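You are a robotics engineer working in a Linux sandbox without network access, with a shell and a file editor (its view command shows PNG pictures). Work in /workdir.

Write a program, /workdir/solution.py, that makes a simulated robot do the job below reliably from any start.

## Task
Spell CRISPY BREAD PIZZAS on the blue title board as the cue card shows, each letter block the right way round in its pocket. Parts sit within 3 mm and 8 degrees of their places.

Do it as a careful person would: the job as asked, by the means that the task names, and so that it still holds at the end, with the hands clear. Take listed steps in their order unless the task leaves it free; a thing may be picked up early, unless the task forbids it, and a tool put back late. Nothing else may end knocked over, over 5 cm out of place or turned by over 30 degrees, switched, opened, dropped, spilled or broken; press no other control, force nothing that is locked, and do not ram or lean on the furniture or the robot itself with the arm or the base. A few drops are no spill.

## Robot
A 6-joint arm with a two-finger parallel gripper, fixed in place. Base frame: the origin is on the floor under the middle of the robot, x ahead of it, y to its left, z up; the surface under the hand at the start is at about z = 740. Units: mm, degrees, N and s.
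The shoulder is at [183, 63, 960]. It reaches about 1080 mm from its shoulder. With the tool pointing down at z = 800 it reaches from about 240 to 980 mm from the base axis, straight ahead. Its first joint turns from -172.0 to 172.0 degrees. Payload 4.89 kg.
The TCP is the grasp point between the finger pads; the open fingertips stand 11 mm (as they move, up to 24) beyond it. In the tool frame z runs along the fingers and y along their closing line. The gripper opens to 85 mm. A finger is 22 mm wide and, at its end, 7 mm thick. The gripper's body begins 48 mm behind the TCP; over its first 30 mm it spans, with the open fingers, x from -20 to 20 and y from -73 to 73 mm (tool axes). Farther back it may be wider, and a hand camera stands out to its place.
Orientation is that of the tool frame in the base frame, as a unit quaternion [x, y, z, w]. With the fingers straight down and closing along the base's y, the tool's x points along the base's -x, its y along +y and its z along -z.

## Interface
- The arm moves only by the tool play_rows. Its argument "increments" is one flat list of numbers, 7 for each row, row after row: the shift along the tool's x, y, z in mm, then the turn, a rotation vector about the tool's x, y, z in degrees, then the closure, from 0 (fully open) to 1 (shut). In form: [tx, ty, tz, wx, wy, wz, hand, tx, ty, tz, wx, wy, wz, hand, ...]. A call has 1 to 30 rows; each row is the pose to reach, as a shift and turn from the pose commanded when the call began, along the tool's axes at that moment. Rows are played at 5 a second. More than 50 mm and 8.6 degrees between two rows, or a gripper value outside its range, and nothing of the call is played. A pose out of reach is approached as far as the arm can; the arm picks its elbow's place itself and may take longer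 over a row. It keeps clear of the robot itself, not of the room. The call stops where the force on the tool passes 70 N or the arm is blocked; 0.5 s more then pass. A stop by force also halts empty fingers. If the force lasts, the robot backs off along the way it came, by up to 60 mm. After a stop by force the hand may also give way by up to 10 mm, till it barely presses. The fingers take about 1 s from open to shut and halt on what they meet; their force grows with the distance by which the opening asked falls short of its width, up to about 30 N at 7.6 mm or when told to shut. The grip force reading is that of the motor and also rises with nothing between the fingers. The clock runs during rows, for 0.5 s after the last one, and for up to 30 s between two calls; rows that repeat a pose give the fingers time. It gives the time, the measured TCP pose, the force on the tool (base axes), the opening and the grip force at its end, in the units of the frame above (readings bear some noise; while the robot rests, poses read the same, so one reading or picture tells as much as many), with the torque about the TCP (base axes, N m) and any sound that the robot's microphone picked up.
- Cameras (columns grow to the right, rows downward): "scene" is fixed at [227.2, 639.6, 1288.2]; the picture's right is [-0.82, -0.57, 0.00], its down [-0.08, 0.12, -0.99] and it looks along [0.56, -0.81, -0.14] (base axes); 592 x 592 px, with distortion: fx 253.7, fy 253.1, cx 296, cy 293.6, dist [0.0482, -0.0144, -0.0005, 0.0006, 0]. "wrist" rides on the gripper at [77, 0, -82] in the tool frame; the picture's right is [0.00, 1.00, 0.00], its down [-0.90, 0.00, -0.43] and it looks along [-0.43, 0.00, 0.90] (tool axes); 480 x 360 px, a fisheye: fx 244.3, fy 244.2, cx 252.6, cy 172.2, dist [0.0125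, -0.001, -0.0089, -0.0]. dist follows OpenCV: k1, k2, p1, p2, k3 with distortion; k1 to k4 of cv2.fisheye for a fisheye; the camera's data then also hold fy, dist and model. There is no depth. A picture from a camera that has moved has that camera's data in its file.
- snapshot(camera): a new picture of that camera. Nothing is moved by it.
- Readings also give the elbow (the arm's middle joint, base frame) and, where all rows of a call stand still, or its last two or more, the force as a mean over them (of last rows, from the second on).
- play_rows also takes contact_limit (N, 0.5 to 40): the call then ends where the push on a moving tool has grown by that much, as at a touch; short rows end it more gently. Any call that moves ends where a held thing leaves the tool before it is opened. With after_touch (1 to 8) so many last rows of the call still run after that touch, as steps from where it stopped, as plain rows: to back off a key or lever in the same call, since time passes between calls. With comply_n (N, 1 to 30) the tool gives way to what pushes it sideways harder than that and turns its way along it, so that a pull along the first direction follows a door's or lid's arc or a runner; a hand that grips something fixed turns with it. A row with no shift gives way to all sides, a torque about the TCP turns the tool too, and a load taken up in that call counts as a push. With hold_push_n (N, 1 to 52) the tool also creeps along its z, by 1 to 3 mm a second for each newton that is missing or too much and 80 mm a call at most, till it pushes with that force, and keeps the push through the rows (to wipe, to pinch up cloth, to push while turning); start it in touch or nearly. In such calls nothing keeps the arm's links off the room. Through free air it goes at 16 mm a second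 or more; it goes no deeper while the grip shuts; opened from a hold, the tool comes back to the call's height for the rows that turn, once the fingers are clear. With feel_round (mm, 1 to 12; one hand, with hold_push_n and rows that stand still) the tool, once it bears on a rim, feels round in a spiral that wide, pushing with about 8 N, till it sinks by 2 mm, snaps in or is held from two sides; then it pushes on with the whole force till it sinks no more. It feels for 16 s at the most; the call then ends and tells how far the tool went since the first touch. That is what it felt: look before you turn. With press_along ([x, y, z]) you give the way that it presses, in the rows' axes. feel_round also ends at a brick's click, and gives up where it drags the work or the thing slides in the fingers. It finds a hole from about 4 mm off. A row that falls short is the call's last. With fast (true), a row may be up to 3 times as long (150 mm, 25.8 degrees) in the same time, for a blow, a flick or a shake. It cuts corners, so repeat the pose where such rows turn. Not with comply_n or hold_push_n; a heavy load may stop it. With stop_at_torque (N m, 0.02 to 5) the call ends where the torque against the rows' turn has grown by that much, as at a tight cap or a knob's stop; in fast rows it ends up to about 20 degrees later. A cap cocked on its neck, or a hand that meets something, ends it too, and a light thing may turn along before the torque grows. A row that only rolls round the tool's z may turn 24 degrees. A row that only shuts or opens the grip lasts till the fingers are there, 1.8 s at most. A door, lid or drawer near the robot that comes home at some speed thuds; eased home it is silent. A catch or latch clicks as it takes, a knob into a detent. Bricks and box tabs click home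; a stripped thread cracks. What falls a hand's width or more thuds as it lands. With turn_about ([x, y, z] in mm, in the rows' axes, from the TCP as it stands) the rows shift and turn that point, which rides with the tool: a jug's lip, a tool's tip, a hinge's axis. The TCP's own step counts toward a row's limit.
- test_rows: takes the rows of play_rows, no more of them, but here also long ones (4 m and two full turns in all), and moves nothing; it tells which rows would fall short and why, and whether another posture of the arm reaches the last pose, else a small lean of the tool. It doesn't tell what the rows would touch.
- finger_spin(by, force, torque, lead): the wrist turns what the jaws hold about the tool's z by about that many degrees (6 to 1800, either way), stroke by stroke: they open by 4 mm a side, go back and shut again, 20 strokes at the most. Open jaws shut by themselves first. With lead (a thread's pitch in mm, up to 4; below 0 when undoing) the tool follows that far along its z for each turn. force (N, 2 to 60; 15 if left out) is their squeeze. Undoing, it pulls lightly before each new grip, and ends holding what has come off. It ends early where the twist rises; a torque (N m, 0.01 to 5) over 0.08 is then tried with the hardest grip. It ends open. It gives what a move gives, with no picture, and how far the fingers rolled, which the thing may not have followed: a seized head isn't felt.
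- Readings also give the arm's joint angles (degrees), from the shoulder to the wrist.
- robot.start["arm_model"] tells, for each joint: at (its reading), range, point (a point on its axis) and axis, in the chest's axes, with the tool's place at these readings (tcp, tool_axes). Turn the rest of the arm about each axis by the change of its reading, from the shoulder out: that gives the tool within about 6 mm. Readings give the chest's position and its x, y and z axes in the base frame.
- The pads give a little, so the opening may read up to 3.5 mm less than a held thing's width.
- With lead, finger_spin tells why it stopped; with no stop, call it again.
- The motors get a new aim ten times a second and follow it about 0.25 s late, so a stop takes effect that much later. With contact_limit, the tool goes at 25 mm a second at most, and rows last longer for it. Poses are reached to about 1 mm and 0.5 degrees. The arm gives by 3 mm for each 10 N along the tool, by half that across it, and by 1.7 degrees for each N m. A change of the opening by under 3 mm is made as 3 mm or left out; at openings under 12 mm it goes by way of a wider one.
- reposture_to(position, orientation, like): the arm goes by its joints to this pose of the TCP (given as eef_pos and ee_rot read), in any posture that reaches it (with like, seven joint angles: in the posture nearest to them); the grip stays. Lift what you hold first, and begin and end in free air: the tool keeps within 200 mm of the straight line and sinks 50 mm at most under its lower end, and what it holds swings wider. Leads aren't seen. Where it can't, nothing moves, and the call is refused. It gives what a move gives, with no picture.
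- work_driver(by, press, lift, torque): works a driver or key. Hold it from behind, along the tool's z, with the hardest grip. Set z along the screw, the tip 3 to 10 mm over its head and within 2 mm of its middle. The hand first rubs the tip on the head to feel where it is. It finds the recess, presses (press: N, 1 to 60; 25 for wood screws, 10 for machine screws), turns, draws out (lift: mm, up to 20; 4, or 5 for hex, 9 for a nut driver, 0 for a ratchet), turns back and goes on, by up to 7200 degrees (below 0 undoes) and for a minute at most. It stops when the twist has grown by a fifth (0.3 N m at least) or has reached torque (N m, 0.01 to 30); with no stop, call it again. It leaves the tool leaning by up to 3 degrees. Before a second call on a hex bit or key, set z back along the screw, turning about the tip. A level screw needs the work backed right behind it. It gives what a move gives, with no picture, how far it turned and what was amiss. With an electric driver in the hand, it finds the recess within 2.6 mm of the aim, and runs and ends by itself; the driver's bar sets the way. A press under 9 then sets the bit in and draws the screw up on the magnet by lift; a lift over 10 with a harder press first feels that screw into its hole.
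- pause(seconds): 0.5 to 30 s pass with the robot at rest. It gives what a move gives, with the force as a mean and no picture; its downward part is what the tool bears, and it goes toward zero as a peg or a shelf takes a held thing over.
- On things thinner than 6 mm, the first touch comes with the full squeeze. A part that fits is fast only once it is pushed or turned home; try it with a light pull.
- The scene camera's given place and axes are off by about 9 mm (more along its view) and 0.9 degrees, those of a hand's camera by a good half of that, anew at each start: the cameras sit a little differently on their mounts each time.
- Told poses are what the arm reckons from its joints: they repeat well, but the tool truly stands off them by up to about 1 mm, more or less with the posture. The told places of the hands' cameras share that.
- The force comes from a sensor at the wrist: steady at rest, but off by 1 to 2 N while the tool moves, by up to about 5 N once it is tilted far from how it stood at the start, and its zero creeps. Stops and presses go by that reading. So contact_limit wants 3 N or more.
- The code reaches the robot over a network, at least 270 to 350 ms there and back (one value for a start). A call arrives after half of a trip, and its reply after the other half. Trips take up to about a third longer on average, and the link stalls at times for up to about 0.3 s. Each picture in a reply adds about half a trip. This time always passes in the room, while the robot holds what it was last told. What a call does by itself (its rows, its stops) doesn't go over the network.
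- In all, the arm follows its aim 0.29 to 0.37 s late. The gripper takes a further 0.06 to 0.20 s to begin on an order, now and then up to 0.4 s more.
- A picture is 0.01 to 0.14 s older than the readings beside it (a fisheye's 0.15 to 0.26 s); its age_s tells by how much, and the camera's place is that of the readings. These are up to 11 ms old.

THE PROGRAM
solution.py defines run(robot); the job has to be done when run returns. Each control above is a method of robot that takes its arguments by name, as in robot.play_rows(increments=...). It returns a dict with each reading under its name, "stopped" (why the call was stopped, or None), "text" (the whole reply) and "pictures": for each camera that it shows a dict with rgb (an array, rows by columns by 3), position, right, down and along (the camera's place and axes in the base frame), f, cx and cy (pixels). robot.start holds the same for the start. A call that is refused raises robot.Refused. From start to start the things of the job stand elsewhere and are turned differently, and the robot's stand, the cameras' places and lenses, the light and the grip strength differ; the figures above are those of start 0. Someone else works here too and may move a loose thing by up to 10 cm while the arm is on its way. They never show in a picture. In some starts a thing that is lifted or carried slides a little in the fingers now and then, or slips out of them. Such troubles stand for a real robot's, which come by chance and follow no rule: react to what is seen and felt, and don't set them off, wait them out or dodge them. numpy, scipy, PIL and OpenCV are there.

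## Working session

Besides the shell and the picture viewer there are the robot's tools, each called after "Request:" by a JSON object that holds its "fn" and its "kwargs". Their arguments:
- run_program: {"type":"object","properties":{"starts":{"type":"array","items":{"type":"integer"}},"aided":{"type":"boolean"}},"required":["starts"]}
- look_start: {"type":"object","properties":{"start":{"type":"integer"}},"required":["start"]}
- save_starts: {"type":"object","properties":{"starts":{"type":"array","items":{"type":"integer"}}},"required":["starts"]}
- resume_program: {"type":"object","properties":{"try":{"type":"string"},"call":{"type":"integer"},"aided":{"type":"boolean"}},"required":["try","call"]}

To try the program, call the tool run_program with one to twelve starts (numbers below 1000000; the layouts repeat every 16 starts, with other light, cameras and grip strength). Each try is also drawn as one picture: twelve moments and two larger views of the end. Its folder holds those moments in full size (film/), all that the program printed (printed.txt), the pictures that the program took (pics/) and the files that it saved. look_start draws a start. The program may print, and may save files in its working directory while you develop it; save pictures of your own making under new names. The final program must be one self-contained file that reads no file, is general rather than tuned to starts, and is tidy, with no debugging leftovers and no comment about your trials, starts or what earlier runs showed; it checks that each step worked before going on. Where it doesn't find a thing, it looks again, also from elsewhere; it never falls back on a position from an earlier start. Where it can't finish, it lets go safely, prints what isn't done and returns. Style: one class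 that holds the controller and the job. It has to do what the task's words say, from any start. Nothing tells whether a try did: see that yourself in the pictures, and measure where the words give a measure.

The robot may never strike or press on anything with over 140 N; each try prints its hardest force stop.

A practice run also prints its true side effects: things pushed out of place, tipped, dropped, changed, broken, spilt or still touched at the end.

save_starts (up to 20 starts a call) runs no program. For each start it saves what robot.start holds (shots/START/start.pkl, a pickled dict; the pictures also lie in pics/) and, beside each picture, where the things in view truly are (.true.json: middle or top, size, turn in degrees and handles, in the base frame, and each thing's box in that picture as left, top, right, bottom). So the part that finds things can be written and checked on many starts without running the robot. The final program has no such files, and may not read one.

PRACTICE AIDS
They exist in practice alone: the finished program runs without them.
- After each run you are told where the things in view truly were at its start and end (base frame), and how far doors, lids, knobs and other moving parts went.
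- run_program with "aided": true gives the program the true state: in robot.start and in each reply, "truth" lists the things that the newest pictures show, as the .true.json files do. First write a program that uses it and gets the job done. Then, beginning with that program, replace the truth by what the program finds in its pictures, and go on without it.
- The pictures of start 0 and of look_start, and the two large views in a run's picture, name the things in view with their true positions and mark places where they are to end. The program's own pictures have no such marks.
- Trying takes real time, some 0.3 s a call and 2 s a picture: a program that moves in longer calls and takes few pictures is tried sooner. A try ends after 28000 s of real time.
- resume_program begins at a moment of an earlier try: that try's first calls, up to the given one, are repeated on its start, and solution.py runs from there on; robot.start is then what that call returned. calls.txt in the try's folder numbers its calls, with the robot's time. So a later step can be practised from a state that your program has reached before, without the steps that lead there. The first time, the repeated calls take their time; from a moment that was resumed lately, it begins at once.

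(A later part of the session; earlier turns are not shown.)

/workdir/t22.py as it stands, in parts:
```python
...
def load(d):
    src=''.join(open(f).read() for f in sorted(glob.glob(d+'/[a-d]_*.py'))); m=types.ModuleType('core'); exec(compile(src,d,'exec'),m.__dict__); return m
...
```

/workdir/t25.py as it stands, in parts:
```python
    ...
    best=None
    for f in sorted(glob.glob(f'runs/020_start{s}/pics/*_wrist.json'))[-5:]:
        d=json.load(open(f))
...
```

View /workdir/m1.png

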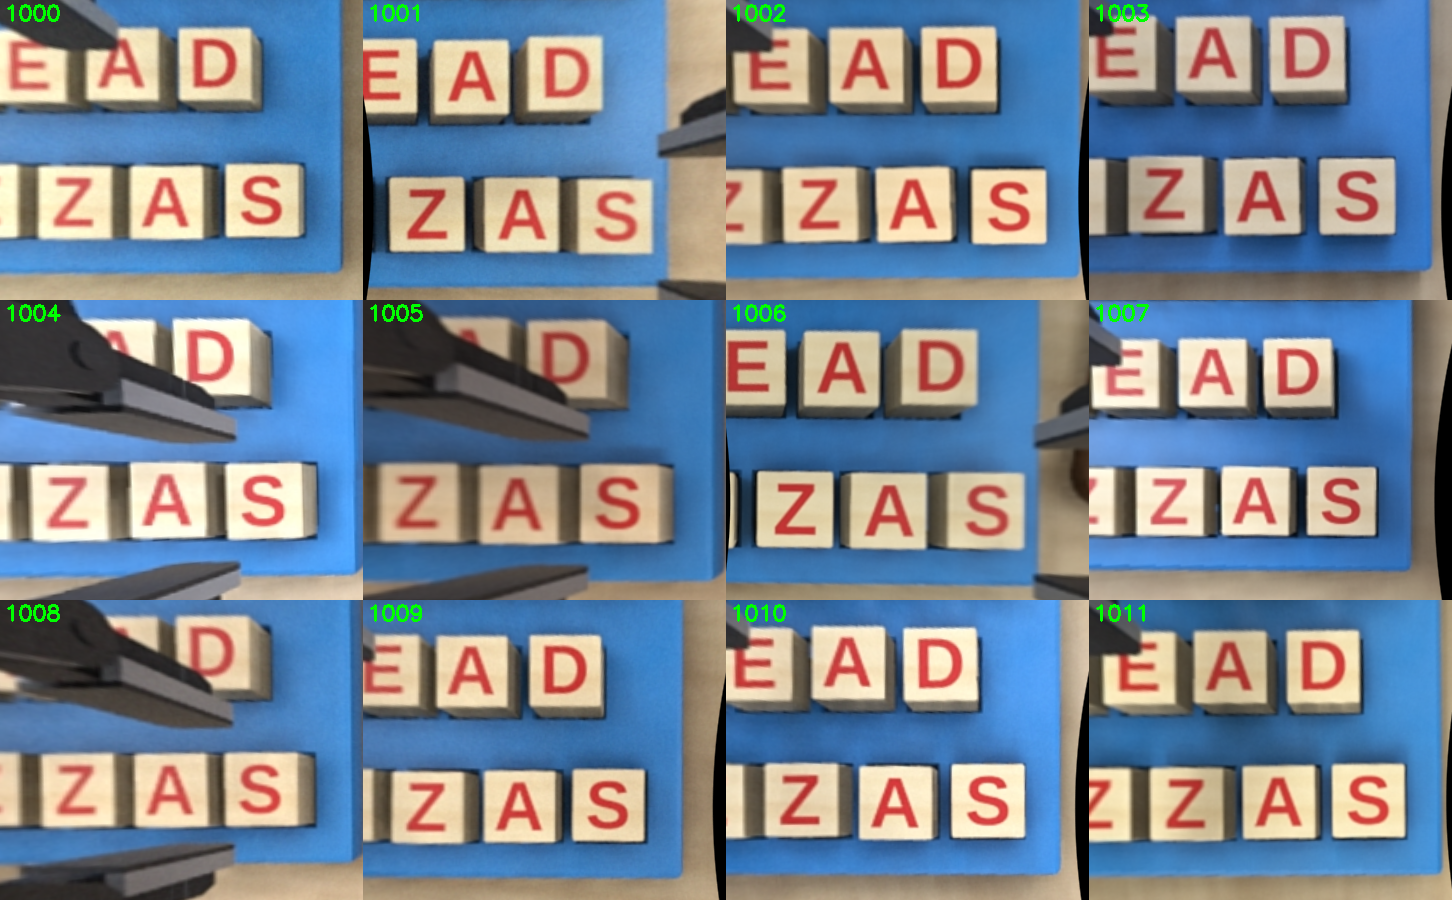

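Request:
{"fn": "run_program", "kwargs": {"starts": [1012,1013,1014,1015,50321,77778,123459,314158,424242,654327,808088,999993], "aided": false}}

```text
start 1012: the program ran to its end; ended at 490 s after 232 calls; force stops 0; side effects: none; picture: runs/021_start1012/film.png
truly, at the start (base frame, mm): blue title board middle [689.0, -113.0, 751.0], turned -91.0 degrees; letter c block middle [674.0, 150.0, 753.0], turned -167.0 degrees; letter r block middle [554.0, -447.0, 753.0], turned 164.0 degrees; letter i block middle [734.0, 186.0, 753.0], turned -94.0 degrees; letter s block middle [595.0, -335.0, 753.0], turned 170.0 degrees; letter p block middle [505.0, -399.0, 753.0], turned -118.0 degrees; letter y block middle [712.0, -378.0, 753.0], turned 158.0 degrees; letter b block middle [614.0, 114.0, 753.0], turned -89.0 degrees; letter r block middle [610.0, 178.0, 753.0], turned -8.0 degrees; letter e block middle [798.0, 157.0, 753.0], turned 175.0 degrees; letter a block middle [644.0, -382.0, 753.0], turned -106.0 degrees; letter d block middle [678.0, 90.0, 753.0], turned -85.0 degrees; letter p block middle [670.0, 210.0, 753.0], turned -75.0 degrees; letter i block middle [670.0, -490.0, 753.0], turned -27.0 degrees; letter z block middle [528.0, -339.0, 753.0], turned 170.0 degrees; letter z block middle [738.0, 122.0, 753.0], turned 8.0 degrees
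truly, at the end (base frame, mm): blue title board middle [689.0, -113.0, 751.0], turned -91.0 degrees; letter c block middle [731.0, -19.0, 765.0], turned -91.0 degrees; letter r block middle [674.0, -75.0, 765.0], turned -91.0 degrees; letter i block middle [729.0, -95.0, 765.0], turned -91.0 degrees; letter s block middle [729.0, -133.0, 765.0], turned -91.0 degrees; letter p block middle [619.0, -17.0, 765.0], turned -91.0 degrees; letter y block middle [727.0, -208.0, 765.0], turned -91.0 degrees; letter b block middle [675.0, -37.0, 765.0], turned -91.0 degrees; letter r block middle [730.0, -57.0, 765.0], turned -91.0 degrees; letter e block middle [673.0, -113.0, 765.0], turned -90.0 degrees; letter a block middle [671.0, -150.0, 765.0], turned -91.0 degrees; letter d block middle [671.0, -189.0, 765.0], turned -91.0 degrees; letter p block middle [728.0, -171.0, 765.0], turned -91.0 degrees; letter i block middle [618.0, -55.0, 765.0], turned -90.0 degrees; letter z block middle [616.0, -131.0, 765.0], turned -91.0 degrees; letter z block middle [617.0, -93.0, 765.0], turned -91.0 degrees
The title is laid.

start 1013: the program ran to its end; ended at 583 s after 266 calls; force stops 0; side effects: none; picture: runs/021_start1013/film.png
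truly, at the start (base frame, mm): blue title board middle [761.0, -119.0, 751.0], turned -96.0 degrees; letter c block middle [758.0, 153.0, 753.0], turned -172.0 degrees; letter r block middle [667.0, -473.0, 753.0], turned 161.0 degrees; letter i block middle [821.0, 183.0, 753.0], turned -100.0 degrees; letter s block middle [714.0, -363.0, 753.0], turned 168.0 degrees; letter p block middle [621.0, -423.0, 753.0], turned -121.0 degrees; letter y block middle [828.0, -411.0, 753.0], turned 156.0 degrees; letter b block middle [694.0, 123.0, 753.0], turned -94.0 degrees; letter r block middle [697.0, 187.0, 753.0], turned -13.0 degrees; letter e block middle [881.0, 149.0, 753.0], turned 169.0 degrees; letter a block middle [760.0, -413.0, 753.0], turned -108.0 degrees; letter d block middle [755.0, 93.0, 753.0], turned -91.0 degrees; letter p block middle [760.0, 213.0, 753.0], turned -81.0 degrees; letter i block middle [781.0, -522.0, 753.0], turned -30.0 degrees; letter z block middle [646.0, -364.0, 753.0], turned 167.0 degrees; letter z block middle [818.0, 119.0, 753.0], turned 3.0 degrees
truly, at the end (base frame, mm): blue title board middle [759.0, -120.0, 751.0], turned -95.0 degrees; letter c block middle [807.0, -30.0, 765.0], turned -95.0 degrees; letter r block middle [747.0, -81.0, 765.0], turned -96.0 degrees; letter i block middle [801.0, -106.0, 765.0], turned -95.0 degrees; letter s block middle [797.0, -143.0, 765.0], turned -94.0 degrees; letter p block middle [793.0, -181.0, 765.0], turned -95.0 degrees; letter y block middle [790.0, -218.0, 765.0], turned -95.0 degrees; letter b block middle [750.0, -43.0, 765.0], turned -95.0 degrees; letter r block middle [804.0, -68.0, 765.0], turned -95.0 degrees; letter e block middle [744.0, -119.0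, 765.0], turned -95.0 degrees; letter a block middle [740.0, -156.0, 765.0], turned -95.0 degrees; letter d block middle [736.0, -195.0, 765.0], turned -95.0 degrees; letter p block middle [696.0, -19.0, 765.0], turned -95.0 degrees; letter i block middle [692.0, -57.0, 765.0], turned -95.0 degrees; letter z block middle [686.0, -133.0, 765.0], turned -95.0 degrees; letter z block middle [689.0, -95.0, 765.0], turned -95.0 degrees
Setback: a block slipped out of the fingers
Setback: the grip on block S failed
The title is laid.

start 1014: the program ran to its end; ended at 501 s after 228 calls; force stops 0; side effects: none; picture: runs/021_start1014/film.png
truly, at the start (base frame, mm): blue title board middle [770.0, -78.0, 751.0], turned -96.0 degrees; letter c block middle [739.0, 199.0, 753.0], turned -176.0 degrees; letter r block middle [776.0, -433.0, 753.0], turned -180.0 degrees; letter i block middle [803.0, 224.0, 753.0], turned -103.0 degrees; letter s block middle [784.0, -313.0, 753.0], turned -173.0 degrees; letter p block middle [716.0, -401.0, 753.0], turned -102.0 degrees; letter y block middle [908.0, -321.0, 753.0], turned 175.0 degrees; letter b block middle [674.0, 173.0, 753.0], turned -98.0 degrees; letter r block middle [680.0, 237.0, 753.0], turned -17.0 degrees; letter e block middle [862.0, 186.0, 753.0], turned 166.0 degrees; letter a block middle [844.0, -345.0, 753.0], turned -89.0 degrees; letter d block middle [733.0, 139.0, 753.0], turned -95.0 degrees; letter p block middle [745.0, 258.0, 753.0], turned -85.0 degrees; letter i block middle [900.0, -441.0, 753.0], turned -11.0 degrees; letter z block middle [721.0, -337.0, 753.0], turned -173.0 degrees; letter z block middle [797.0, 161.0, 753.0], turned -1.0 degrees
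truly, at the end (base frame, mm): blue title board middle [768.0, -80.0, 751.0], turned -95.0 degrees; letter c block middle [816.0, 11.0, 765.0], turned -96.0 degrees; letter r block middle [756.0, -41.0, 765.0], turned -94.0 degrees; letter i block middle [810.0, -65.0, 765.0], turned -95.0 degrees; letter s block middle [806.0, -103.0, 765.0], turned -95.0 degrees; letter p block middle [803.0, -141.0, 765.0], turned -95.0 degrees; letter y block middle [800.0, -177.0, 765.0], turned -95.0 degrees; letter b block middle [759.0, -3.0, 765.0], turned -95.0 degrees; letter r block middle [813.0, -27.0, 765.0], turned -95.0 degrees; letter e block middle [752.0, -79.0, 765.0], turned -95.0 degrees; letter a block middle [750.0, -116.0, 765.0], turned -95.0 degrees; letter d block middle [745.0, -155.0, 765.0], turned -96.0 degrees; letter p block middle [704.0, 21.0, 765.0], turned -95.0 degrees; letter i block middle [701.0, -17.0, 765.0], turned -95.0 degrees; letter z block middle [694.0, -93.0, 765.0], turned -95.0 degrees; letter z block middle [699.0, -54.0, 765.0], turned -95.0 degrees
The title is laid.

start 1015: the program ran to its end; ended at 538 s after 258 calls; force stops 0; side effects: none; picture: runs/021_start1015/film.png
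truly, at the start (base frame, mm): blue title board middle [694.0, -172.0, 751.0], turned -90.0 degrees; letter c block middle [520.0, 100.0, 753.0], turned -167.0 degrees; letter r block middle [585.0, -519.0, 753.0], turned 161.0 degrees; letter i block middle [580.0, 135.0, 753.0], turned -94.0 degrees; letter s block middle [632.0, -408.0, 753.0], turned 168.0 degrees; letter p block middle [539.0, -469.0, 753.0], turned -121.0 degrees; letter y block middle [746.0, -456.0, 753.0], turned 156.0 degrees; letter b block middle [459.0, 64.0, 753.0], turned -89.0 degrees; letter r block middle [456.0, 128.0, 753.0], turned -8.0 degrees; letter e block middle [643.0, 106.0, 753.0], turned 174.0 degrees; letter a block middle [678.0, -458.0, 753.0], turned -108.0 degrees; letter d block middle [523.0, 40.0, 753.0], turned -86.0 degrees; letter p block middle [516.0, 160.0, 753.0], turned -76.0 degrees; letter i block middle [699.0, -567.0, 753.0], turned -30.0 degrees; letter z block middle [564.0, -410.0, 753.0], turned 168.0 degrees; letter z block middle [583.0, 71.0, 753.0], turned 8.0 degrees
truly, at the end (base frame, mm): blue title board middle [692.0, -173.0, 751.0], turned -90.0 degrees; letter c block middle [732.0, -78.0, 765.0], turned -90.0 degrees; letter r block middle [676.0, -135.0, 765.0], turned -90.0 degrees; letter i block middle [733.0, -154.0, 765.0], turned -90.0 degrees; letter s block middle [732.0, -192.0, 765.0], turned -89.0 degrees; letter p block middle [733.0, -230.0, 765.0], turned -90.0 degrees; letter y block middle [733.0, -267.0, 765.0], turned -90.0 degrees; letter b block middle [676.0, -97.0, 765.0], turned -90.0 degrees; letter r block middle [732.0, -116.0, 765.0], turned -90.0 degrees; letter e block middle [677.0, -173.0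, 765.0], turned -90.0 degrees; letter a block middle [677.0, -211.0, 765.0], turned -90.0 degrees; letter d block middle [677.0, -249.0, 765.0], turned -90.0 degrees; letter p block middle [620.0, -79.0, 765.0], turned -89.0 degrees; letter i block middle [621.0, -116.0, 765.0], turned -89.0 degrees; letter z block middle [621.0, -192.0, 765.0], turned -90.0 degrees; letter z block middle [620.0, -155.0, 765.0], turned -90.0 degrees
The title is laid.

start 50321: the program ran to its end; ended at 505 s after 228 calls; force stops 0; side effects: none; picture: runs/021_start50321/film.png
truly, at the start (base frame, mm): blue title board middle [659.0, -183.0, 751.0], turned -86.0 degrees; letter c block middle [632.0, 86.0, 753.0], turned -164.0 degrees; letter r block middle [641.0, -521.0, 753.0], turned -175.0 degrees; letter i block middle [691.0, 124.0, 753.0], turned -92.0 degrees; letter s block middle [640.0, -401.0, 753.0], turned -169.0 degrees; letter p block middle [579.0, -494.0, 753.0], turned -97.0 degrees; letter y block middle [764.0, -400.0, 753.0], turned 179.0 degrees; letter b block middle [574.0, 48.0, 753.0], turned -87.0 degrees; letter r block middle [568.0, 112.0, 753.0], turned -5.0 degrees; letter e block middle [756.0, 98.0, 753.0], turned 177.0 degrees; letter a block middle [702.0, -429.0, 753.0], turned -85.0 degrees; letter d block middle [638.0, 26.0, 753.0], turned -83.0 degrees; letter p block middle [627.0, 146.0, 753.0], turned -73.0 degrees; letter i block middle [765.0, -520.0, 753.0], turned -6.0 degrees; letter z block middle [578.0, -430.0, 753.0], turned -169.0 degrees; letter z block middle [697.0, 60.0, 753.0], turned 10.0 degrees
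truly, at the end (base frame, mm): blue title board middle [658.0, -183.0, 751.0], turned -86.0 degrees; letter c block middle [692.0, -86.0, 765.0], turned -86.0 degrees; letter r block middle [639.0, -146.0, 765.0], turned -86.0 degrees; letter i block middle [697.0, -162.0, 765.0], turned -86.0 degrees; letter s block middle [700.0, -199.0, 765.0], turned -86.0 degrees; letter p block middle [701.0, -237.0, 765.0], turned -86.0 degrees; letter y block middle [704.0, -276.0, 765.0], turned -86.0 degrees; letter b block middle [637.0, -108.0, 765.0], turned -86.0 degrees; letter r block middle [694.0, -123.0, 765.0], turned -86.0 degrees; letter e block middle [642.0, -185.0, 765.0], turned -86.0 degrees; letter a block middle [645.0, -222.0, 765.0], turned -86.0 degrees; letter d block middle [647.0, -260.0, 765.0], turned -86.0 degrees; letter p block middle [580.0, -93.0, 765.0], turned -87.0 degrees; letter i block middle [582.0, -131.0, 765.0], turned -86.0 degrees; letter z block middle [588.0, -207.0, 765.0], turned -86.0 degrees; letter z block middle [585.0, -170.0, 765.0], turned -86.0 degrees
The title is laid.

start 77778: the program ran to its end; ended at 557 s after 264 calls; force stops 0; side effects: none; picture: runs/021_start77778/film.png
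truly, at the start (base frame, mm): blue title board middle [671.0, -118.0, 751.0], turned 165.0 degrees; letter c block middle [694.0, 150.0, 753.0], turned -169.0 degrees; letter r block middle [651.0, -474.0, 753.0], turned 165.0 degrees; letter i block middle [756.0, 183.0, 753.0], turned -97.0 degrees; letter s block middle [692.0, -361.0, 753.0], turned 171.0 degrees; letter p block middle [602.0, -427.0, 753.0], turned -118.0 degrees; letter y block middle [808.0, -403.0, 753.0], turned 159.0 degrees; letter b block middle [633.0, 118.0, 753.0], turned -92.0 degrees; letter r block middle [632.0, 182.0, 753.0], turned -10.0 degrees; letter e block middle [818.0, 152.0, 753.0], turned 172.0 degrees; letter a block middle [741.0, -408.0, 753.0], turned -105.0 degrees; letter d block middle [695.0, 90.0, 753.0], turned -88.0 degrees; letter p block middle [694.0, 210.0, 753.0], turned -78.0 degrees; letter i block middle [768.0, -516.0, 753.0], turned -26.0 degrees; letter z block middle [624.0, -366.0, 753.0], turned 171.0 degrees; letter z block middle [757.0, 119.0, 753.0], turned 5.0 degrees
truly, at the end (base frame, mm): blue title board middle [671.0, -117.0, 751.0], turned 164.0 degrees; letter c block middle [752.0, -181.0, 765.0], turned 164.0 degrees; letter r block middle [715.0, -171.0, 765.0], turned 165.0 degrees; letter i block middle [746.0, -64.0, 765.0], turned 164.0 degrees; letter s block middle [642.0, -150.0, 765.0], turned 164.0 degrees; letter p block middle [605.0, -139.0, 765.0], turned 164.0 degrees; letter y block middle [569.0, -130.0, 765.0], turned 164.0 degrees; letter b block middle [748.0, -122.0, 765.0], turned 164.0 degrees; letter r block middle [712.0, -112.0, 765.0], turned 165.0 degrees; letter e block middle [675.0, -102.0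, 765.0], turned 165.0 degrees; letter a block middle [638.0, -91.0, 765.0], turned 164.0 degrees; letter d block middle [601.0, -81.0, 765.0], turned 164.0 degrees; letter p block middle [782.0, -73.0, 765.0], turned 165.0 degrees; letter i block middle [679.0, -160.0, 765.0], turned 164.0 degrees; letter z block middle [672.0, -42.0, 765.0], turned 165.0 degrees; letter z block middle [708.0, -53.0, 765.0], turned 165.0 degrees
The title is laid.

start 123459: the program ran to its end; ended at 526 s after 251 calls; force stops 0; side effects: none; picture: runs/021_start123459/film.png
truly, at the start (base frame, mm): blue title board middle [686.0, -57.0, 751.0], turned 176.0 degrees; letter c block middle [698.0, 192.0, 753.0], turned -169.0 degrees; letter r block middle [673.0, -410.0, 753.0], turned -146.0 degrees; letter i block middle [759.0, 224.0, 753.0], turned -97.0 degrees; letter s block middle [614.0, -306.0, 753.0], turned -140.0 degrees; letter p block middle [605.0, -417.0, 753.0], turned -68.0 degrees; letter y block middle [722.0, -245.0, 753.0], turned -152.0 degrees; letter b block middle [636.0, 159.0, 753.0], turned -92.0 degrees; letter r block middle [635.0, 223.0, 753.0], turned -11.0 degrees; letter e block middle [822.0, 193.0, 753.0], turned 172.0 degrees; letter a block middle [682.0, -300.0, 753.0], turned -56.0 degrees; letter d block middle [698.0, 132.0, 753.0], turned -88.0 degrees; letter p block middle [697.0, 252.0, 753.0], turned -78.0 degrees; letter i block middle [781.0, -349.0, 753.0], turned 23.0 degrees; letter z block middle [574.0, -361.0, 753.0], turned -140.0 degrees; letter z block middle [760.0, 160.0, 753.0], turned 5.0 degrees
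truly, at the end (base frame, mm): blue title board middle [687.0, -56.0, 751.0], turned 176.0 degrees; letter c block middle [778.0, -103.0, 765.0], turned 176.0 degrees; letter r block middle [740.0, -100.0, 765.0], turned 176.0 degrees; letter i block middle [748.0, 11.0, 765.0], turned 176.0 degrees; letter s block middle [665.0, -95.0, 765.0], turned 176.0 degrees; letter p block middle [627.0, -92.0, 765.0], turned 176.0 degrees; letter y block middle [589.0, -89.0, 765.0], turned 176.0 degrees; letter b block middle [763.0, -46.0, 765.0], turned 176.0 degrees; letter r block middle [725.0, -44.0, 765.0], turned 176.0 degrees; letter e block middle [687.0, -41.0, 765.0], turned 177.0 degrees; letter a block middle [649.0, -38.0, 765.0], turned 176.0 degrees; letter d block middle [612.0, -35.0, 765.0], turned 177.0 degrees; letter p block middle [786.0, 9.0, 765.0], turned 176.0 degrees; letter i block middle [703.0, -98.0, 765.0], turned 176.0 degrees; letter z block middle [672.0, 17.0, 765.0], turned 176.0 degrees; letter z block middle [710.0, 14.0, 765.0], turned 176.0 degrees
The title is laid.

start 314158: the program ran to its end; ended at 501 s after 236 calls; force stops 0; side effects: none; picture: runs/021_start314158/film.png
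truly, at the start (base frame, mm): blue title board middle [759.0, -182.0, 751.0], turned -87.0 degrees; letter c block middle [741.0, 90.0, 753.0], turned -175.0 degrees; letter r block middle [787.0, -515.0, 753.0], turned 178.0 degrees; letter i block middle [806.0, 116.0, 753.0], turned -103.0 degrees; letter s block middle [801.0, -395.0, 753.0], turned -176.0 degrees; letter p block middle [729.0, -480.0, 753.0], turned -104.0 degrees; letter y block middle [924.0, -409.0, 753.0], turned 172.0 degrees; letter b block middle [676.0, 64.0, 753.0], turned -98.0 degrees; letter r block middle [682.0, 127.0, 753.0], turned -16.0 degrees; letter e block middle [864.0, 78.0, 753.0], turned 166.0 degrees; letter a block middle [859.0, -430.0, 753.0], turned -92.0 degrees; letter d block middle [735.0, 30.0, 753.0], turned -94.0 degrees; letter p block middle [747.0, 149.0, 753.0], turned -84.0 degrees; letter i block middle [910.0, -528.0, 753.0], turned -13.0 degrees; letter z block middle [736.0, -416.0, 753.0], turned -176.0 degrees; letter z block middle [800.0, 52.0, 753.0], turned -1.0 degrees
truly, at the end (base frame, mm): blue title board middle [756.0, -183.0, 751.0], turned -87.0 degrees; letter c block middle [791.0, -87.0, 765.0], turned -87.0 degrees; letter r block middle [738.0, -146.0, 765.0], turned -87.0 degrees; letter i block middle [795.0, -163.0, 765.0], turned -87.0 degrees; letter s block middle [797.0, -201.0, 765.0], turned -87.0 degrees; letter p block middle [799.0, -239.0, 765.0], turned -86.0 degrees; letter y block middle [801.0, -275.0, 765.0], turned -87.0 degrees; letter b block middle [736.0, -109.0, 765.0], turned -87.0 degrees; letter r block middle [793.0, -124.0, 765.0], turned -87.0 degrees; letter e block middle [740.0, -185.0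, 765.0], turned -87.0 degrees; letter a block middle [742.0, -223.0, 765.0], turned -86.0 degrees; letter d block middle [744.0, -260.0, 765.0], turned -86.0 degrees; letter p block middle [679.0, -93.0, 765.0], turned -86.0 degrees; letter i block middle [681.0, -130.0, 765.0], turned -86.0 degrees; letter z block middle [685.0, -207.0, 765.0], turned -87.0 degrees; letter z block middle [683.0, -168.0, 765.0], turned -87.0 degrees
The title is laid.

start 424242: the program ran to its end; ended at 502 s after 236 calls; force stops 0; side effects: none; picture: runs/021_start424242/film.png
truly, at the start (base frame, mm): blue title board middle [671.0, -118.0, 751.0], turned 165.0 degrees; letter c block middle [694.0, 150.0, 753.0], turned -169.0 degrees; letter r block middle [651.0, -474.0, 753.0], turned 165.0 degrees; letter i block middle [756.0, 183.0, 753.0], turned -97.0 degrees; letter s block middle [692.0, -361.0, 753.0], turned 171.0 degrees; letter p block middle [602.0, -427.0, 753.0], turned -118.0 degrees; letter y block middle [808.0, -403.0, 753.0], turned 159.0 degrees; letter b block middle [633.0, 118.0, 753.0], turned -92.0 degrees; letter r block middle [632.0, 182.0, 753.0], turned -10.0 degrees; letter e block middle [818.0, 152.0, 753.0], turned 172.0 degrees; letter a block middle [741.0, -408.0, 753.0], turned -105.0 degrees; letter d block middle [695.0, 90.0, 753.0], turned -88.0 degrees; letter p block middle [694.0, 210.0, 753.0], turned -78.0 degrees; letter i block middle [768.0, -516.0, 753.0], turned -26.0 degrees; letter z block middle [624.0, -366.0, 753.0], turned 171.0 degrees; letter z block middle [757.0, 119.0, 753.0], turned 5.0 degrees
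truly, at the end (base frame, mm): blue title board middle [671.0, -118.0, 751.0], turned 165.0 degrees; letter c block middle [752.0, -181.0, 765.0], turned 166.0 degrees; letter r block middle [716.0, -171.0, 765.0], turned 165.0 degrees; letter i block middle [745.0, -63.0, 765.0], turned 165.0 degrees; letter s block middle [642.0, -151.0, 765.0], turned 165.0 degrees; letter p block middle [605.0, -141.0, 765.0], turned 165.0 degrees; letter y block middle [568.0, -132.0, 765.0], turned 164.0 degrees; letter b block middle [748.0, -122.0, 765.0], turned 165.0 degrees; letter r block middle [711.0, -112.0, 765.0], turned 165.0 degrees; letter e block middle [675.0, -103.0, 765.0], turned 165.0 degrees; letter a block middle [638.0, -93.0, 765.0], turned 165.0 degrees; letter d block middle [601.0, -82.0, 765.0], turned 165.0 degrees; letter p block middle [781.0, -73.0, 765.0], turned 165.0 degrees; letter i block middle [679.0, -161.0, 765.0], turned 165.0 degrees; letter z block middle [672.0, -43.0, 765.0], turned 164.0 degrees; letter z block middle [708.0, -53.0, 765.0], turned 165.0 degrees
The title is laid.

start 654327: the program ran to its end; ended at 561 s after 249 calls; force stops 0; side effects: none; picture: runs/021_start654327/film.png
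truly, at the start (base frame, mm): blue title board middle [693.0, -173.0, 751.0], turned -90.0 degrees; letter c block middle [520.0, 99.0, 753.0], turned -167.0 degrees; letter r block middle [585.0, -519.0, 753.0], turned 161.0 degrees; letter i block middle [580.0, 135.0, 753.0], turned -94.0 degrees; letter s block middle [632.0, -408.0, 753.0], turned 168.0 degrees; letter p block middle [539.0, -469.0, 753.0], turned -121.0 degrees; letter y block middle [746.0, -457.0, 753.0], turned 156.0 degrees; letter b block middle [460.0, 64.0, 753.0], turned -89.0 degrees; letter r block middle [456.0, 128.0, 753.0], turned -8.0 degrees; letter e block middle [644.0, 106.0, 753.0], turned 174.0 degrees; letter a block middle [678.0, -458.0, 753.0], turned -108.0 degrees; letter d block middle [523.0, 40.0, 753.0], turned -86.0 degrees; letter p block middle [516.0, 159.0, 753.0], turned -76.0 degrees; letter i block middle [699.0, -567.0, 753.0], turned -30.0 degrees; letter z block middle [564.0, -410.0, 753.0], turned 167.0 degrees; letter z block middle [583.0, 71.0, 753.0], turned 8.0 degrees
truly, at the end (base frame, mm): blue title board middle [689.0, -171.0, 751.0], turned -90.0 degrees; letter c block middle [729.0, -77.0, 765.0], turned -90.0 degrees; letter r block middle [673.0, -134.0, 765.0], turned -90.0 degrees; letter i block middle [729.0, -153.0, 765.0], turned -90.0 degrees; letter s block middle [729.0, -189.0, 765.0], turned -90.0 degrees; letter p block middle [729.0, -228.0, 765.0], turned -89.0 degrees; letter y block middle [730.0, -266.0, 765.0], turned -90.0 degrees; letter b block middle [673.0, -96.0, 765.0], turned -90.0 degrees; letter r block middle [729.0, -115.0, 765.0], turned -90.0 degrees; letter e block middle [674.0, -171.0,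 765.0], turned -90.0 degrees; letter a block middle [673.0, -210.0, 765.0], turned -90.0 degrees; letter d block middle [673.0, -247.0, 765.0], turned -90.0 degrees; letter p block middle [617.0, -77.0, 765.0], turned -90.0 degrees; letter i block middle [617.0, -115.0, 765.0], turned -90.0 degrees; letter z block middle [617.0, -190.0, 765.0], turned -90.0 degrees; letter z block middle [618.0, -152.0, 765.0], turned -90.0 degrees
Setback: the grip on block R failed
The title is laid.

start 808088: the program ran to its end; ended at 494 s after 227 calls; force stops 0; side effects: none; picture: runs/021_start808088/film.png
truly, at the start (base frame, mm): blue title board middle [855.0, -128.0, 751.0], turned -92.0 degrees; letter c block middle [756.0, 144.0, 753.0], turned -177.0 degrees; letter r block middle [716.0, -455.0, 753.0], turned -171.0 degrees; letter i block middle [821.0, 168.0, 753.0], turned -104.0 degrees; letter s block middle [706.0, -336.0, 753.0], turned -165.0 degrees; letter p block middle [652.0, -433.0, 753.0], turned -93.0 degrees; letter y block middle [830.0, -325.0, 753.0], turned -176.0 degrees; letter b block middle [691.0, 119.0, 753.0], turned -99.0 degrees; letter r block middle [698.0, 183.0, 753.0], turned -18.0 degrees; letter e block middle [879.0, 129.0, 753.0], turned 165.0 degrees; letter a block middle [770.0, -358.0, 753.0], turned -80.0 degrees; letter d block middle [749.0, 84.0, 753.0], turned -96.0 degrees; letter p block middle [763.0, 203.0, 753.0], turned -86.0 degrees; letter i block middle [840.0, -445.0, 753.0], turned -2.0 degrees; letter z block middle [647.0, -369.0, 753.0], turned -165.0 degrees; letter z block middle [814.0, 105.0, 753.0], turned -2.0 degrees
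truly, at the end (base frame, mm): blue title board middle [853.0, -129.0, 751.0], turned -92.0 degrees; letter c block middle [896.0, -35.0, 765.0], turned -92.0 degrees; letter r block middle [838.0, -91.0, 765.0], turned -91.0 degrees; letter i block middle [894.0, -112.0, 765.0], turned -92.0 degrees; letter s block middle [893.0, -149.0, 765.0], turned -92.0 degrees; letter p block middle [784.0, -33.0, 765.0], turned -92.0 degrees; letter y block middle [891.0, -225.0, 765.0], turned -91.0 degrees; letter b block middle [839.0, -53.0, 765.0], turned -92.0 degrees; letter r block middle [895.0, -74.0, 765.0], turned -92.0 degrees; letter e block middle [838.0, -129.0, 765.0], turned -92.0 degrees; letter a block middle [836.0, -166.0, 765.0], turned -92.0 degrees; letter d block middle [836.0, -205.0, 765.0], turned -91.0 degrees; letter p block middle [892.0, -188.0, 765.0], turned -91.0 degrees; letter i block middle [783.0, -70.0, 765.0], turned -92.0 degrees; letter z block middle [781.0, -147.0, 765.0], turned -91.0 degrees; letter z block middle [782.0, -109.0, 765.0], turned -92.0 degrees
The title is laid.

start 999993: the program ran to its end; ended at 574 s after 260 calls; force stops 0; side effects: none; picture: runs/021_start999993/film.png
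truly, at the start (base frame, mm): blue title board middle [774.0, -226.0, 751.0], turned -95.0 degrees; letter c block middle [692.0, 62.0, 753.0], turned -170.0 degrees; letter r block middle [740.0, -589.0, 753.0], turned 178.0 degrees; letter i block middle [754.0, 94.0, 753.0], turned -98.0 degrees; letter s block middle [753.0, -470.0, 753.0], turned -175.0 degrees; letter p block middle [682.0, -555.0, 753.0], turned -104.0 degrees; letter y block middle [876.0, -483.0, 753.0], turned 173.0 degrees; letter b block middle [629.0, 30.0, 753.0], turned -93.0 degrees; letter r block middle [630.0, 94.0, 753.0], turned -11.0 degrees; letter e block middle [816.0, 61.0, 753.0], turned 171.0 degrees; letter a block middle [812.0, -504.0, 753.0], turned -91.0 degrees; letter d block middle [691.0, 2.0, 753.0], turned -89.0 degrees; letter p block middle [692.0, 122.0, 753.0], turned -79.0 degrees; letter i block middle [864.0, -602.0, 753.0], turned -13.0 degrees; letter z block middle [688.0, -491.0, 753.0], turned -176.0 degrees; letter z block middle [753.0, 30.0, 753.0], turned 4.0 degrees
truly, at the end (base frame, mm): blue title board middle [771.0, -225.0, 751.0], turned -94.0 degrees; letter c block middle [818.0, -133.0, 765.0], turned -94.0 degrees; letter r block middle [758.0, -187.0, 765.0], turned -93.0 degrees; letter i block middle [812.0, -208.0, 765.0], turned -94.0 degrees; letter s block middle [810.0, -247.0, 765.0], turned -94.0 degrees; letter p block middle [807.0, -284.0, 765.0], turned -93.0 degrees; letter y block middle [805.0, -323.0, 765.0], turned -94.0 degrees; letter b block middle [760.0, -149.0, 765.0], turned -94.0 degrees; letter r block middle [815.0, -171.0, 765.0], turned -94.0 degrees; letter e block middle [755.0, -224.0,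 765.0], turned -94.0 degrees; letter a block middle [752.0, -263.0, 765.0], turned -94.0 degrees; letter d block middle [750.0, -300.0, 765.0], turned -94.0 degrees; letter p block middle [705.0, -126.0, 765.0], turned -93.0 degrees; letter i block middle [703.0, -163.0, 765.0], turned -94.0 degrees; letter z block middle [697.0, -240.0, 765.0], turned -93.0 degrees; letter z block middle [700.0, -201.0, 765.0], turned -94.0 degrees
Setback: the grip on block R failed
The title is laid.
```

```bash
cd /workdir && python3 - <<'EOF'
import re
s=open('t25.py').read()
s=re.sub(r"boards = \{.*?\}\n", "boards = {1012:(689,-113,-91),1013:(759,-120,-95),1014:(768,-80,-95),1015:(692,-173,-90),50321:(658,-183,-86),77778:(671,-117,164),123459:(687,-56,176),314158:(756,-183,-87),424242:(671,-118,165),654327:(689,-171,-90),808088:(853,-129,-92),999993:(771,-225,-94)}\n", s, flags=re.S).replace('020_start','021_start').replace('m1.png','m2.png')
open('t26.py','w').write(s)
EOF
python3 t26.py; cmp solution.py runs/021_start999993/solution.py && cmp solution.py runs/020_start1000/solution.py && echo same-file; grep -c '^class ' solution.py; grep -n -i -E "open\(|pickle|truth|imwrite|\.save|trial|start [0-9]" solution.py; grep -h -c . runs/02[01]_*/printed.txt | tr '\n' ' '; echo; grep -H Setback runs/02[01]_*/printed.txt
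```

```text
(900, 1452, 3)
same-file
1
1 3 1 1 1 1 1 1 1 1 2 1 1 3 1 1 1 1 1 1 2 1 1 2 
runs/020_start1001/printed.txt:Setback: the grip on block S failed
runs/020_start1001/printed.txt:Setback: a block slipped out of the fingers
runs/020_start1010/printed.txt:Setback: a block slipped out of the fingers
runs/021_start1013/printed.txt:Setback: a block slipped out of the fingers
runs/021_start1013/printed.txt:Setback: the grip on block S failed
runs/021_start654327/printed.txt:Setback: the grip on block R failed
runs/021_start999993/printed.txt:Setback: the grip on block R failed
```

View /workdir/m2.png

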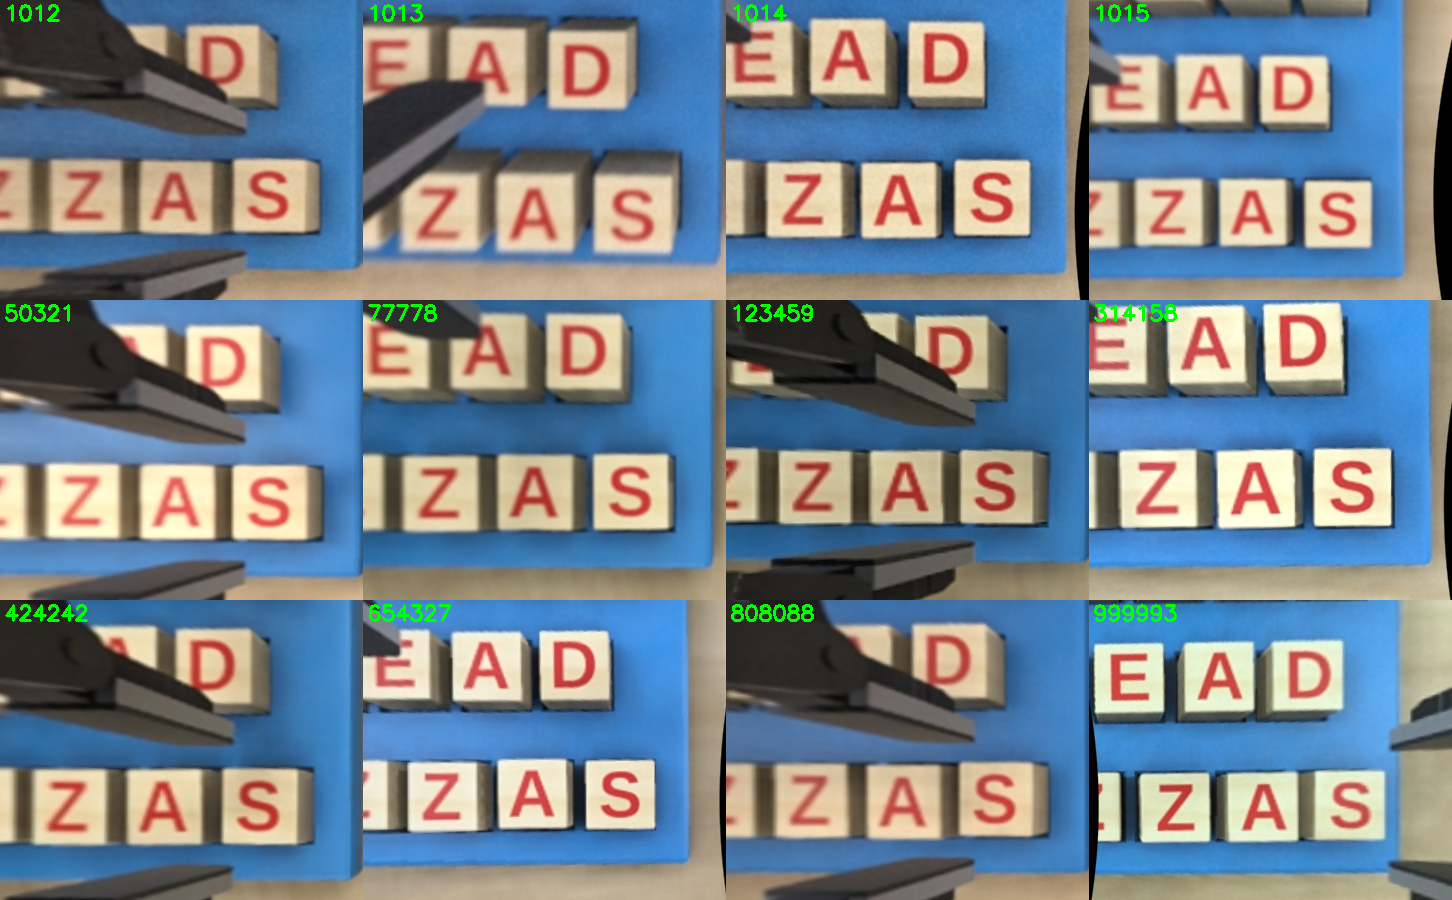

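```bash
cd /workdir && cat > t27.py <<'EOF'
import glob, json, numpy as np, cv2
from PIL import Image
rows=[]
for r in ('020_start1001','021_start1013','021_start654327','021_start999993'):
    calls=[l.split() for l in open(f'runs/{r}/calls.txt') if l[0].isdigit()]
    snaps=[i for i,c in enumerate(calls) if c[3]=='snapshot']
    pics=sorted(glob.glob(f'runs/{r}/pics/*_wrist.json'))
    print(r,len(snaps),len(pics))
    pics=pics[-len(snaps):]
    pos=[np.array(json.load(open(p))['position']) for p in pics]
    for k in range(len(snaps)-1):
        n=snaps[k+1]-snaps[k]-1
        d=np.linalg.norm((pos[k]-pos[k+1])[:2])
        if k>12 and n>=4 and abs(pos[k][2]-pos[k+1][2])<14 and d<200 and pos[k][2]<915:
            print('  ',k,n,pos[k],pos[k+1],[c[1] for c in calls[snaps[k]:snaps[k+1]+1]], pics[k])
EOF
python3 t27.py
```

```text
020_start1001 71 72
   20 6 [ 676.6 -475.8  905.6] [ 830.2 -464.5  904.9] ['132.8', '137.2', '138.8', '140.6', '142.0', '147.1', '149.0', '149.3'] runs/020_start1001/pics/082_wrist.json
   30 4 [ 786.2 -464.9  892.8] [ 799.9 -418.6  882.2] ['215.2', '219.3', '221.1', '222.5', '226.3', '226.7'] runs/020_start1001/pics/131_wrist.json
   34 4 [ 757.5 -225.4  899.9] [ 754.6 -222.7  905.6] ['247.9', '251.3', '264.9', '266.2', '267.4', '267.8'] runs/020_start1001/pics/150_wrist.json
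   43 4 [ 749.2 -340.1  899.5] [ 746.2 -337.1  905.5] ['327.9', '331.4', '337.7', '339.0', '340.3', '340.6'] runs/020_start1001/pics/188_wrist.json
   46 4 [ 745.7 -377.   899.2] [ 743.7 -377.1  904.7] ['355.6', '359.1', '368.0', '369.8', '371.0', '371.3'] runs/020_start1001/pics/202_wrist.json
   55 4 [677.2  22.2 904.7] [ 708.1 -124.5  899.4] ['441.5', '445.7', '447.5', '448.9', '452.9', '453.2'] runs/020_start1001/pics/241_wrist.json
   61 4 [ 673.7 -506.1  904.4] [ 688.4 -352.6  898.5] ['488.1', '492.2', '494.1', '495.6', '499.6', '499.9'] runs/020_start1001/pics/265_wrist.json
   65 4 [ 700.  -221.3  883.2] [ 699.5 -223.2  892.1] ['528.8', '532.3', '538.9', '540.3', '541.5', '541.9'] runs/020_start1001/pics/284_wrist.json
021_start1013 75 76
   22 4 [ 779.6 -256.6  904.4] [ 790.6 -220.8  898.3] ['143.3', '146.9', '148.6', '149.8', '151.5', '151.8'] runs/021_start1013/pics/091_wrist.json
   24 4 [ 549.7 -173.5  895.4] [ 582.2 -180.4  903.3] ['155.8', '159.5', '161.0', '162.5', '164.4', '164.8'] runs/021_start1013/pics/100_wrist.json
   26 4 [ 790.9 -221.6  898.5] [ 792.6 -220.3  903.5] ['175.7', '179.3', '187.5', '189.2', '190.4', '190.8'] runs/021_start1013/pics/112_wrist.json
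   31 4 [ 759.  -382.2  903.9] [ 783.3 -295.7  897.2] ['217.8', '222.1', '223.8', '225.3', '229.5', '229.9'] runs/021_start1013/pics/133_wrist.json
   34 4 [686.5  45.1 904.6] [ 745.1 -120.8  899.1] ['240.3', '244.7', '246.3', '247.8', '250.7', '251.0'] runs/021_start1013/pics/146_wrist.json
   35 4 [ 745.1 -120.8  899.1] [ 742.6 -120.5  904.1] ['251.0', '254.5', '261.1', '262.7', '264.0', '264.4'] runs/021_start1013/pics/152_wrist.json
   38 4 [ 741.5 -158.6  896.9] [ 739.  -156.3  904.9] ['282.1', '285.4', '294.8', '296.3', '297.6', '297.9'] runs/021_start1013/pics/166_wrist.json
   47 4 [ 730.2 -270.9  896.8] [ 726.3 -271.6  904.8] ['360.2', '363.6', '369.5', '371.7', '372.9', '373.3'] runs/021_start1013/pics/204_wrist.json
   50 4 [691.2 -96.8 897.7] [688.2 -99.5 902.1] ['388.5', '391.7', '400.8', '402.4', '403.7', '404.0'] runs/021_start1013/pics/217_wrist.json
   55 4 [741.8 113.6 903. ] [695.7 -20.3 897.1] ['447.7', '452.1', '453.8', '455.3', '459.4', '459.7'] runs/021_start1013/pics/242_wrist.json
   58 4 [ 568.2 -347.6  903.3] [ 677.4 -211.7  896.8] ['471.0', '475.1', '476.8', '478.2', '482.3', '482.7'] runs/021_start1013/pics/254_wrist.json
   61 4 [ 625.7 -374.5  904.8] [ 674.6 -249.4  898.5] ['495.1', '499.5', '501.3', '502.8', '507.5', '507.8'] runs/021_start1013/pics/266_wrist.json
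   64 6 [ 721.2 -549.8  903.9] [ 748.7 -397.2  904.1] ['518.4', '522.6', '524.4', '526.3', '527.8', '532.9', '535.0', '535.3'] runs/021_start1013/pics/278_wrist.json
021_start654327 70 71
   16 5 [381.1 138.  902.5] [382.  137.7 903.6] ['86.7', '90.7', '92.4', '94.0', '95.3', '96.5', '96.8'] runs/021_start654327/pics/057_wrist.json
   25 4 [ 735.8 -269.1  899.5] [ 732.9 -267.5  905.1] ['157.7', '160.9', '168.8', '170.3', '171.4', '171.7'] runs/021_start654327/pics/102_wrist.json
   30 4 [ 677.9 -425.8  902.9] [ 736.2 -344.4  896.6] ['198.0', '202.1', '203.8', '205.3', '209.7', '210.0'] runs/021_start654327/pics/123_wrist.json
   37 4 [ 678.7 -212.1  896. ] [ 677.5 -213.7  903.3] ['255.0', '258.2', '266.5', '268.0', '269.1', '269.4'] runs/021_start654327/pics/155_wrist.json
   40 4 [ 679.5 -250.5  897.2] [ 678.7 -248.7  903.4] ['285.4', '288.6', '295.5', '296.8', '297.9', '298.2'] runs/021_start654327/pics/169_wrist.json
   43 4 [ 679.4 -288.2  897.5] [ 675.7 -288.4  903.7] ['312.1', '315.4', '322.3', '324.2', '325.3', '325.7'] runs/021_start654327/pics/182_wrist.json
   46 4 [ 677.4 -326.4  898. ] [ 676.3 -326.1  904.7] ['340.7', '344.1', '351.4', '352.9', '354.1', '354.4'] runs/021_start654327/pics/196_wrist.json
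   49 4 [ 622.3 -155.1  898.5] [ 622.9 -153.7  904.6] ['369.0', '372.3', '378.1', '379.5', '380.6', '380.9'] runs/021_start654327/pics/209_wrist.json
   52 4 [ 622.1 -192.9  899.2] [ 619.3 -192.   901.5] ['411.8', '415.2', '432.9', '434.7', '435.8', '436.1'] runs/021_start654327/pics/227_wrist.json
   55 4 [ 620.1 -229.7  896.1] [ 619.3 -228.1  904.5] ['462.7', '466.0', '474.2', '475.5', '476.6', '476.9'] runs/021_start654327/pics/243_wrist.json
   57 4 [ 489.2 -393.4  903.5] [ 619.4 -266.6  897.3] ['481.7', '485.7', '487.4', '488.8', '492.7', '493.0'] runs/021_start654327/pics/251_wrist.json
   60 4 [ 546.4 -420.1  903.6] [ 619.4 -305.7  897. ] ['505.1', '509.2', '510.7', '512.0', '516.6', '516.9'] runs/021_start654327/pics/263_wrist.json
021_start999993 74 75
   14 5 [554.2 108.  903.8] [555.7 107.7 904.3] ['92.7', '96.8', '98.6', '100.3', '101.8', '103.0', '103.3'] runs/021_start999993/pics/053_wrist.json
   20 4 [ 805.8 -289.5  897.6] [ 808.1 -281.1  901.1] ['142.9', '146.3', '164.3', '166.6', '167.8', '168.1'] runs/021_start999993/pics/084_wrist.json
   22 4 [ 681.7 -475.9  900.1] [ 804.5 -322.9  894.3] ['172.2', '176.5', '178.3', '179.7', '183.3', '183.6'] runs/021_start999993/pics/093_wrist.json
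   28 4 [ 784.8 -465.2  893. ] [ 797.4 -417.5  884.1] ['217.0', '221.2', '222.8', '224.2', '228.0', '228.3'] runs/021_start999993/pics/119_wrist.json
   58 4 [674.8  27.4 904.1] [ 704.6 -124.9  898.1] ['460.6', '464.8', '466.8', '468.2', '472.1', '472.4'] runs/021_start999993/pics/244_wrist.json
   61 4 [ 609.8 -498.   904.2] [ 692.1 -318.   897.6] ['484.2', '488.3', '489.9', '491.3', '494.9', '495.2'] runs/021_start999993/pics/256_wrist.json
   64 4 [ 672.8 -507.2  905.1] [ 690.3 -355.5  898.5] ['507.1', '511.3', '513.1', '514.5', '518.7', '519.1'] runs/021_start999993/pics/268_wrist.json
```

```bash
cd /workdir && python3 - <<'EOF'
import glob, numpy as np, cv2
from PIL import Image
cols=[]
for r,f in (('020_start1001','082'),('021_start1013','278'),('021_start654327','057'),('021_start999993','053')):
    pics=sorted(glob.glob(f'runs/{r}/pics/*_wrist.png'))
    i=[k for k,p in enumerate(pics) if p.endswith(f+'_wrist.png')][0]
    t=[]
    for p in pics[i:i+2]:
        im=np.array(Image.open(p).convert('RGB').resize((400,300))).copy()
        cv2.putText(im,r[9:]+' '+p[-13:-10],(4,20),0,0.6,(0,255,0),2); t.append(im)
    cols.append(np.vstack(t))
Image.fromarray(np.hstack(cols)).save('m.png')
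EOF
```

```text
(no output)
```

View /workdir/m.png

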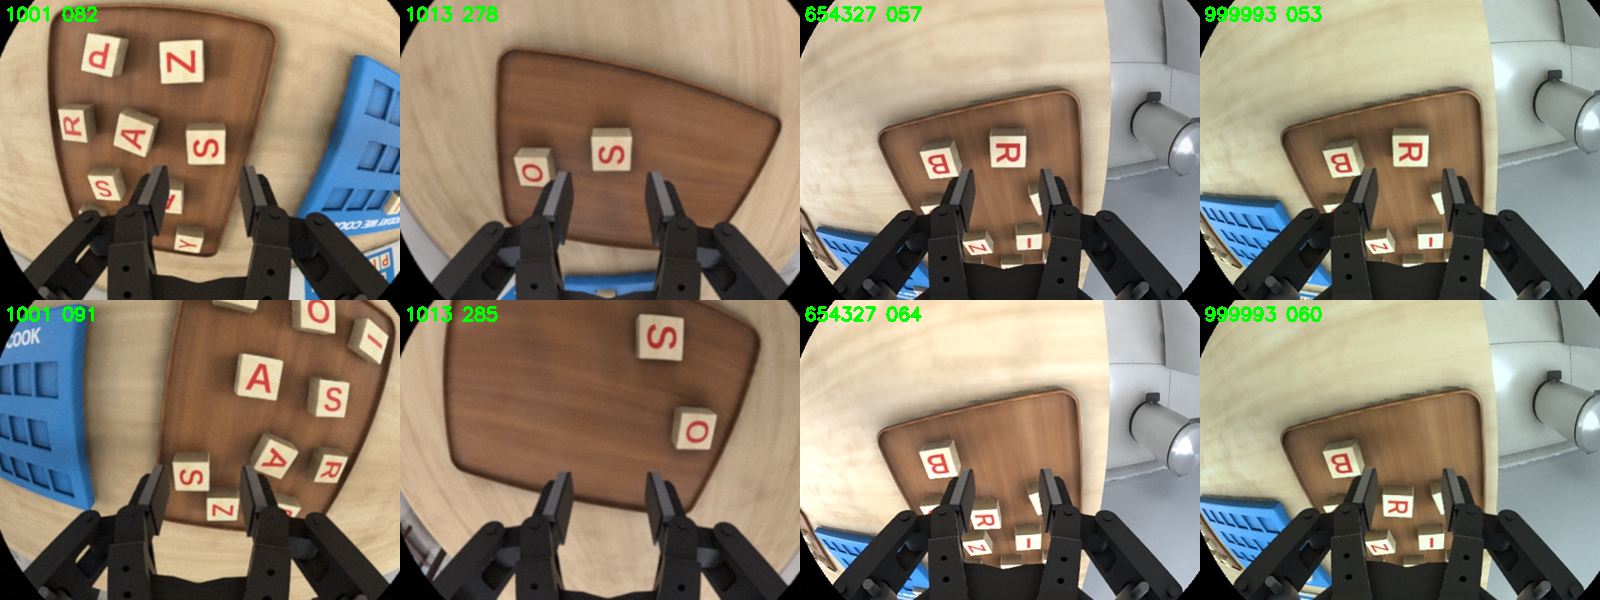

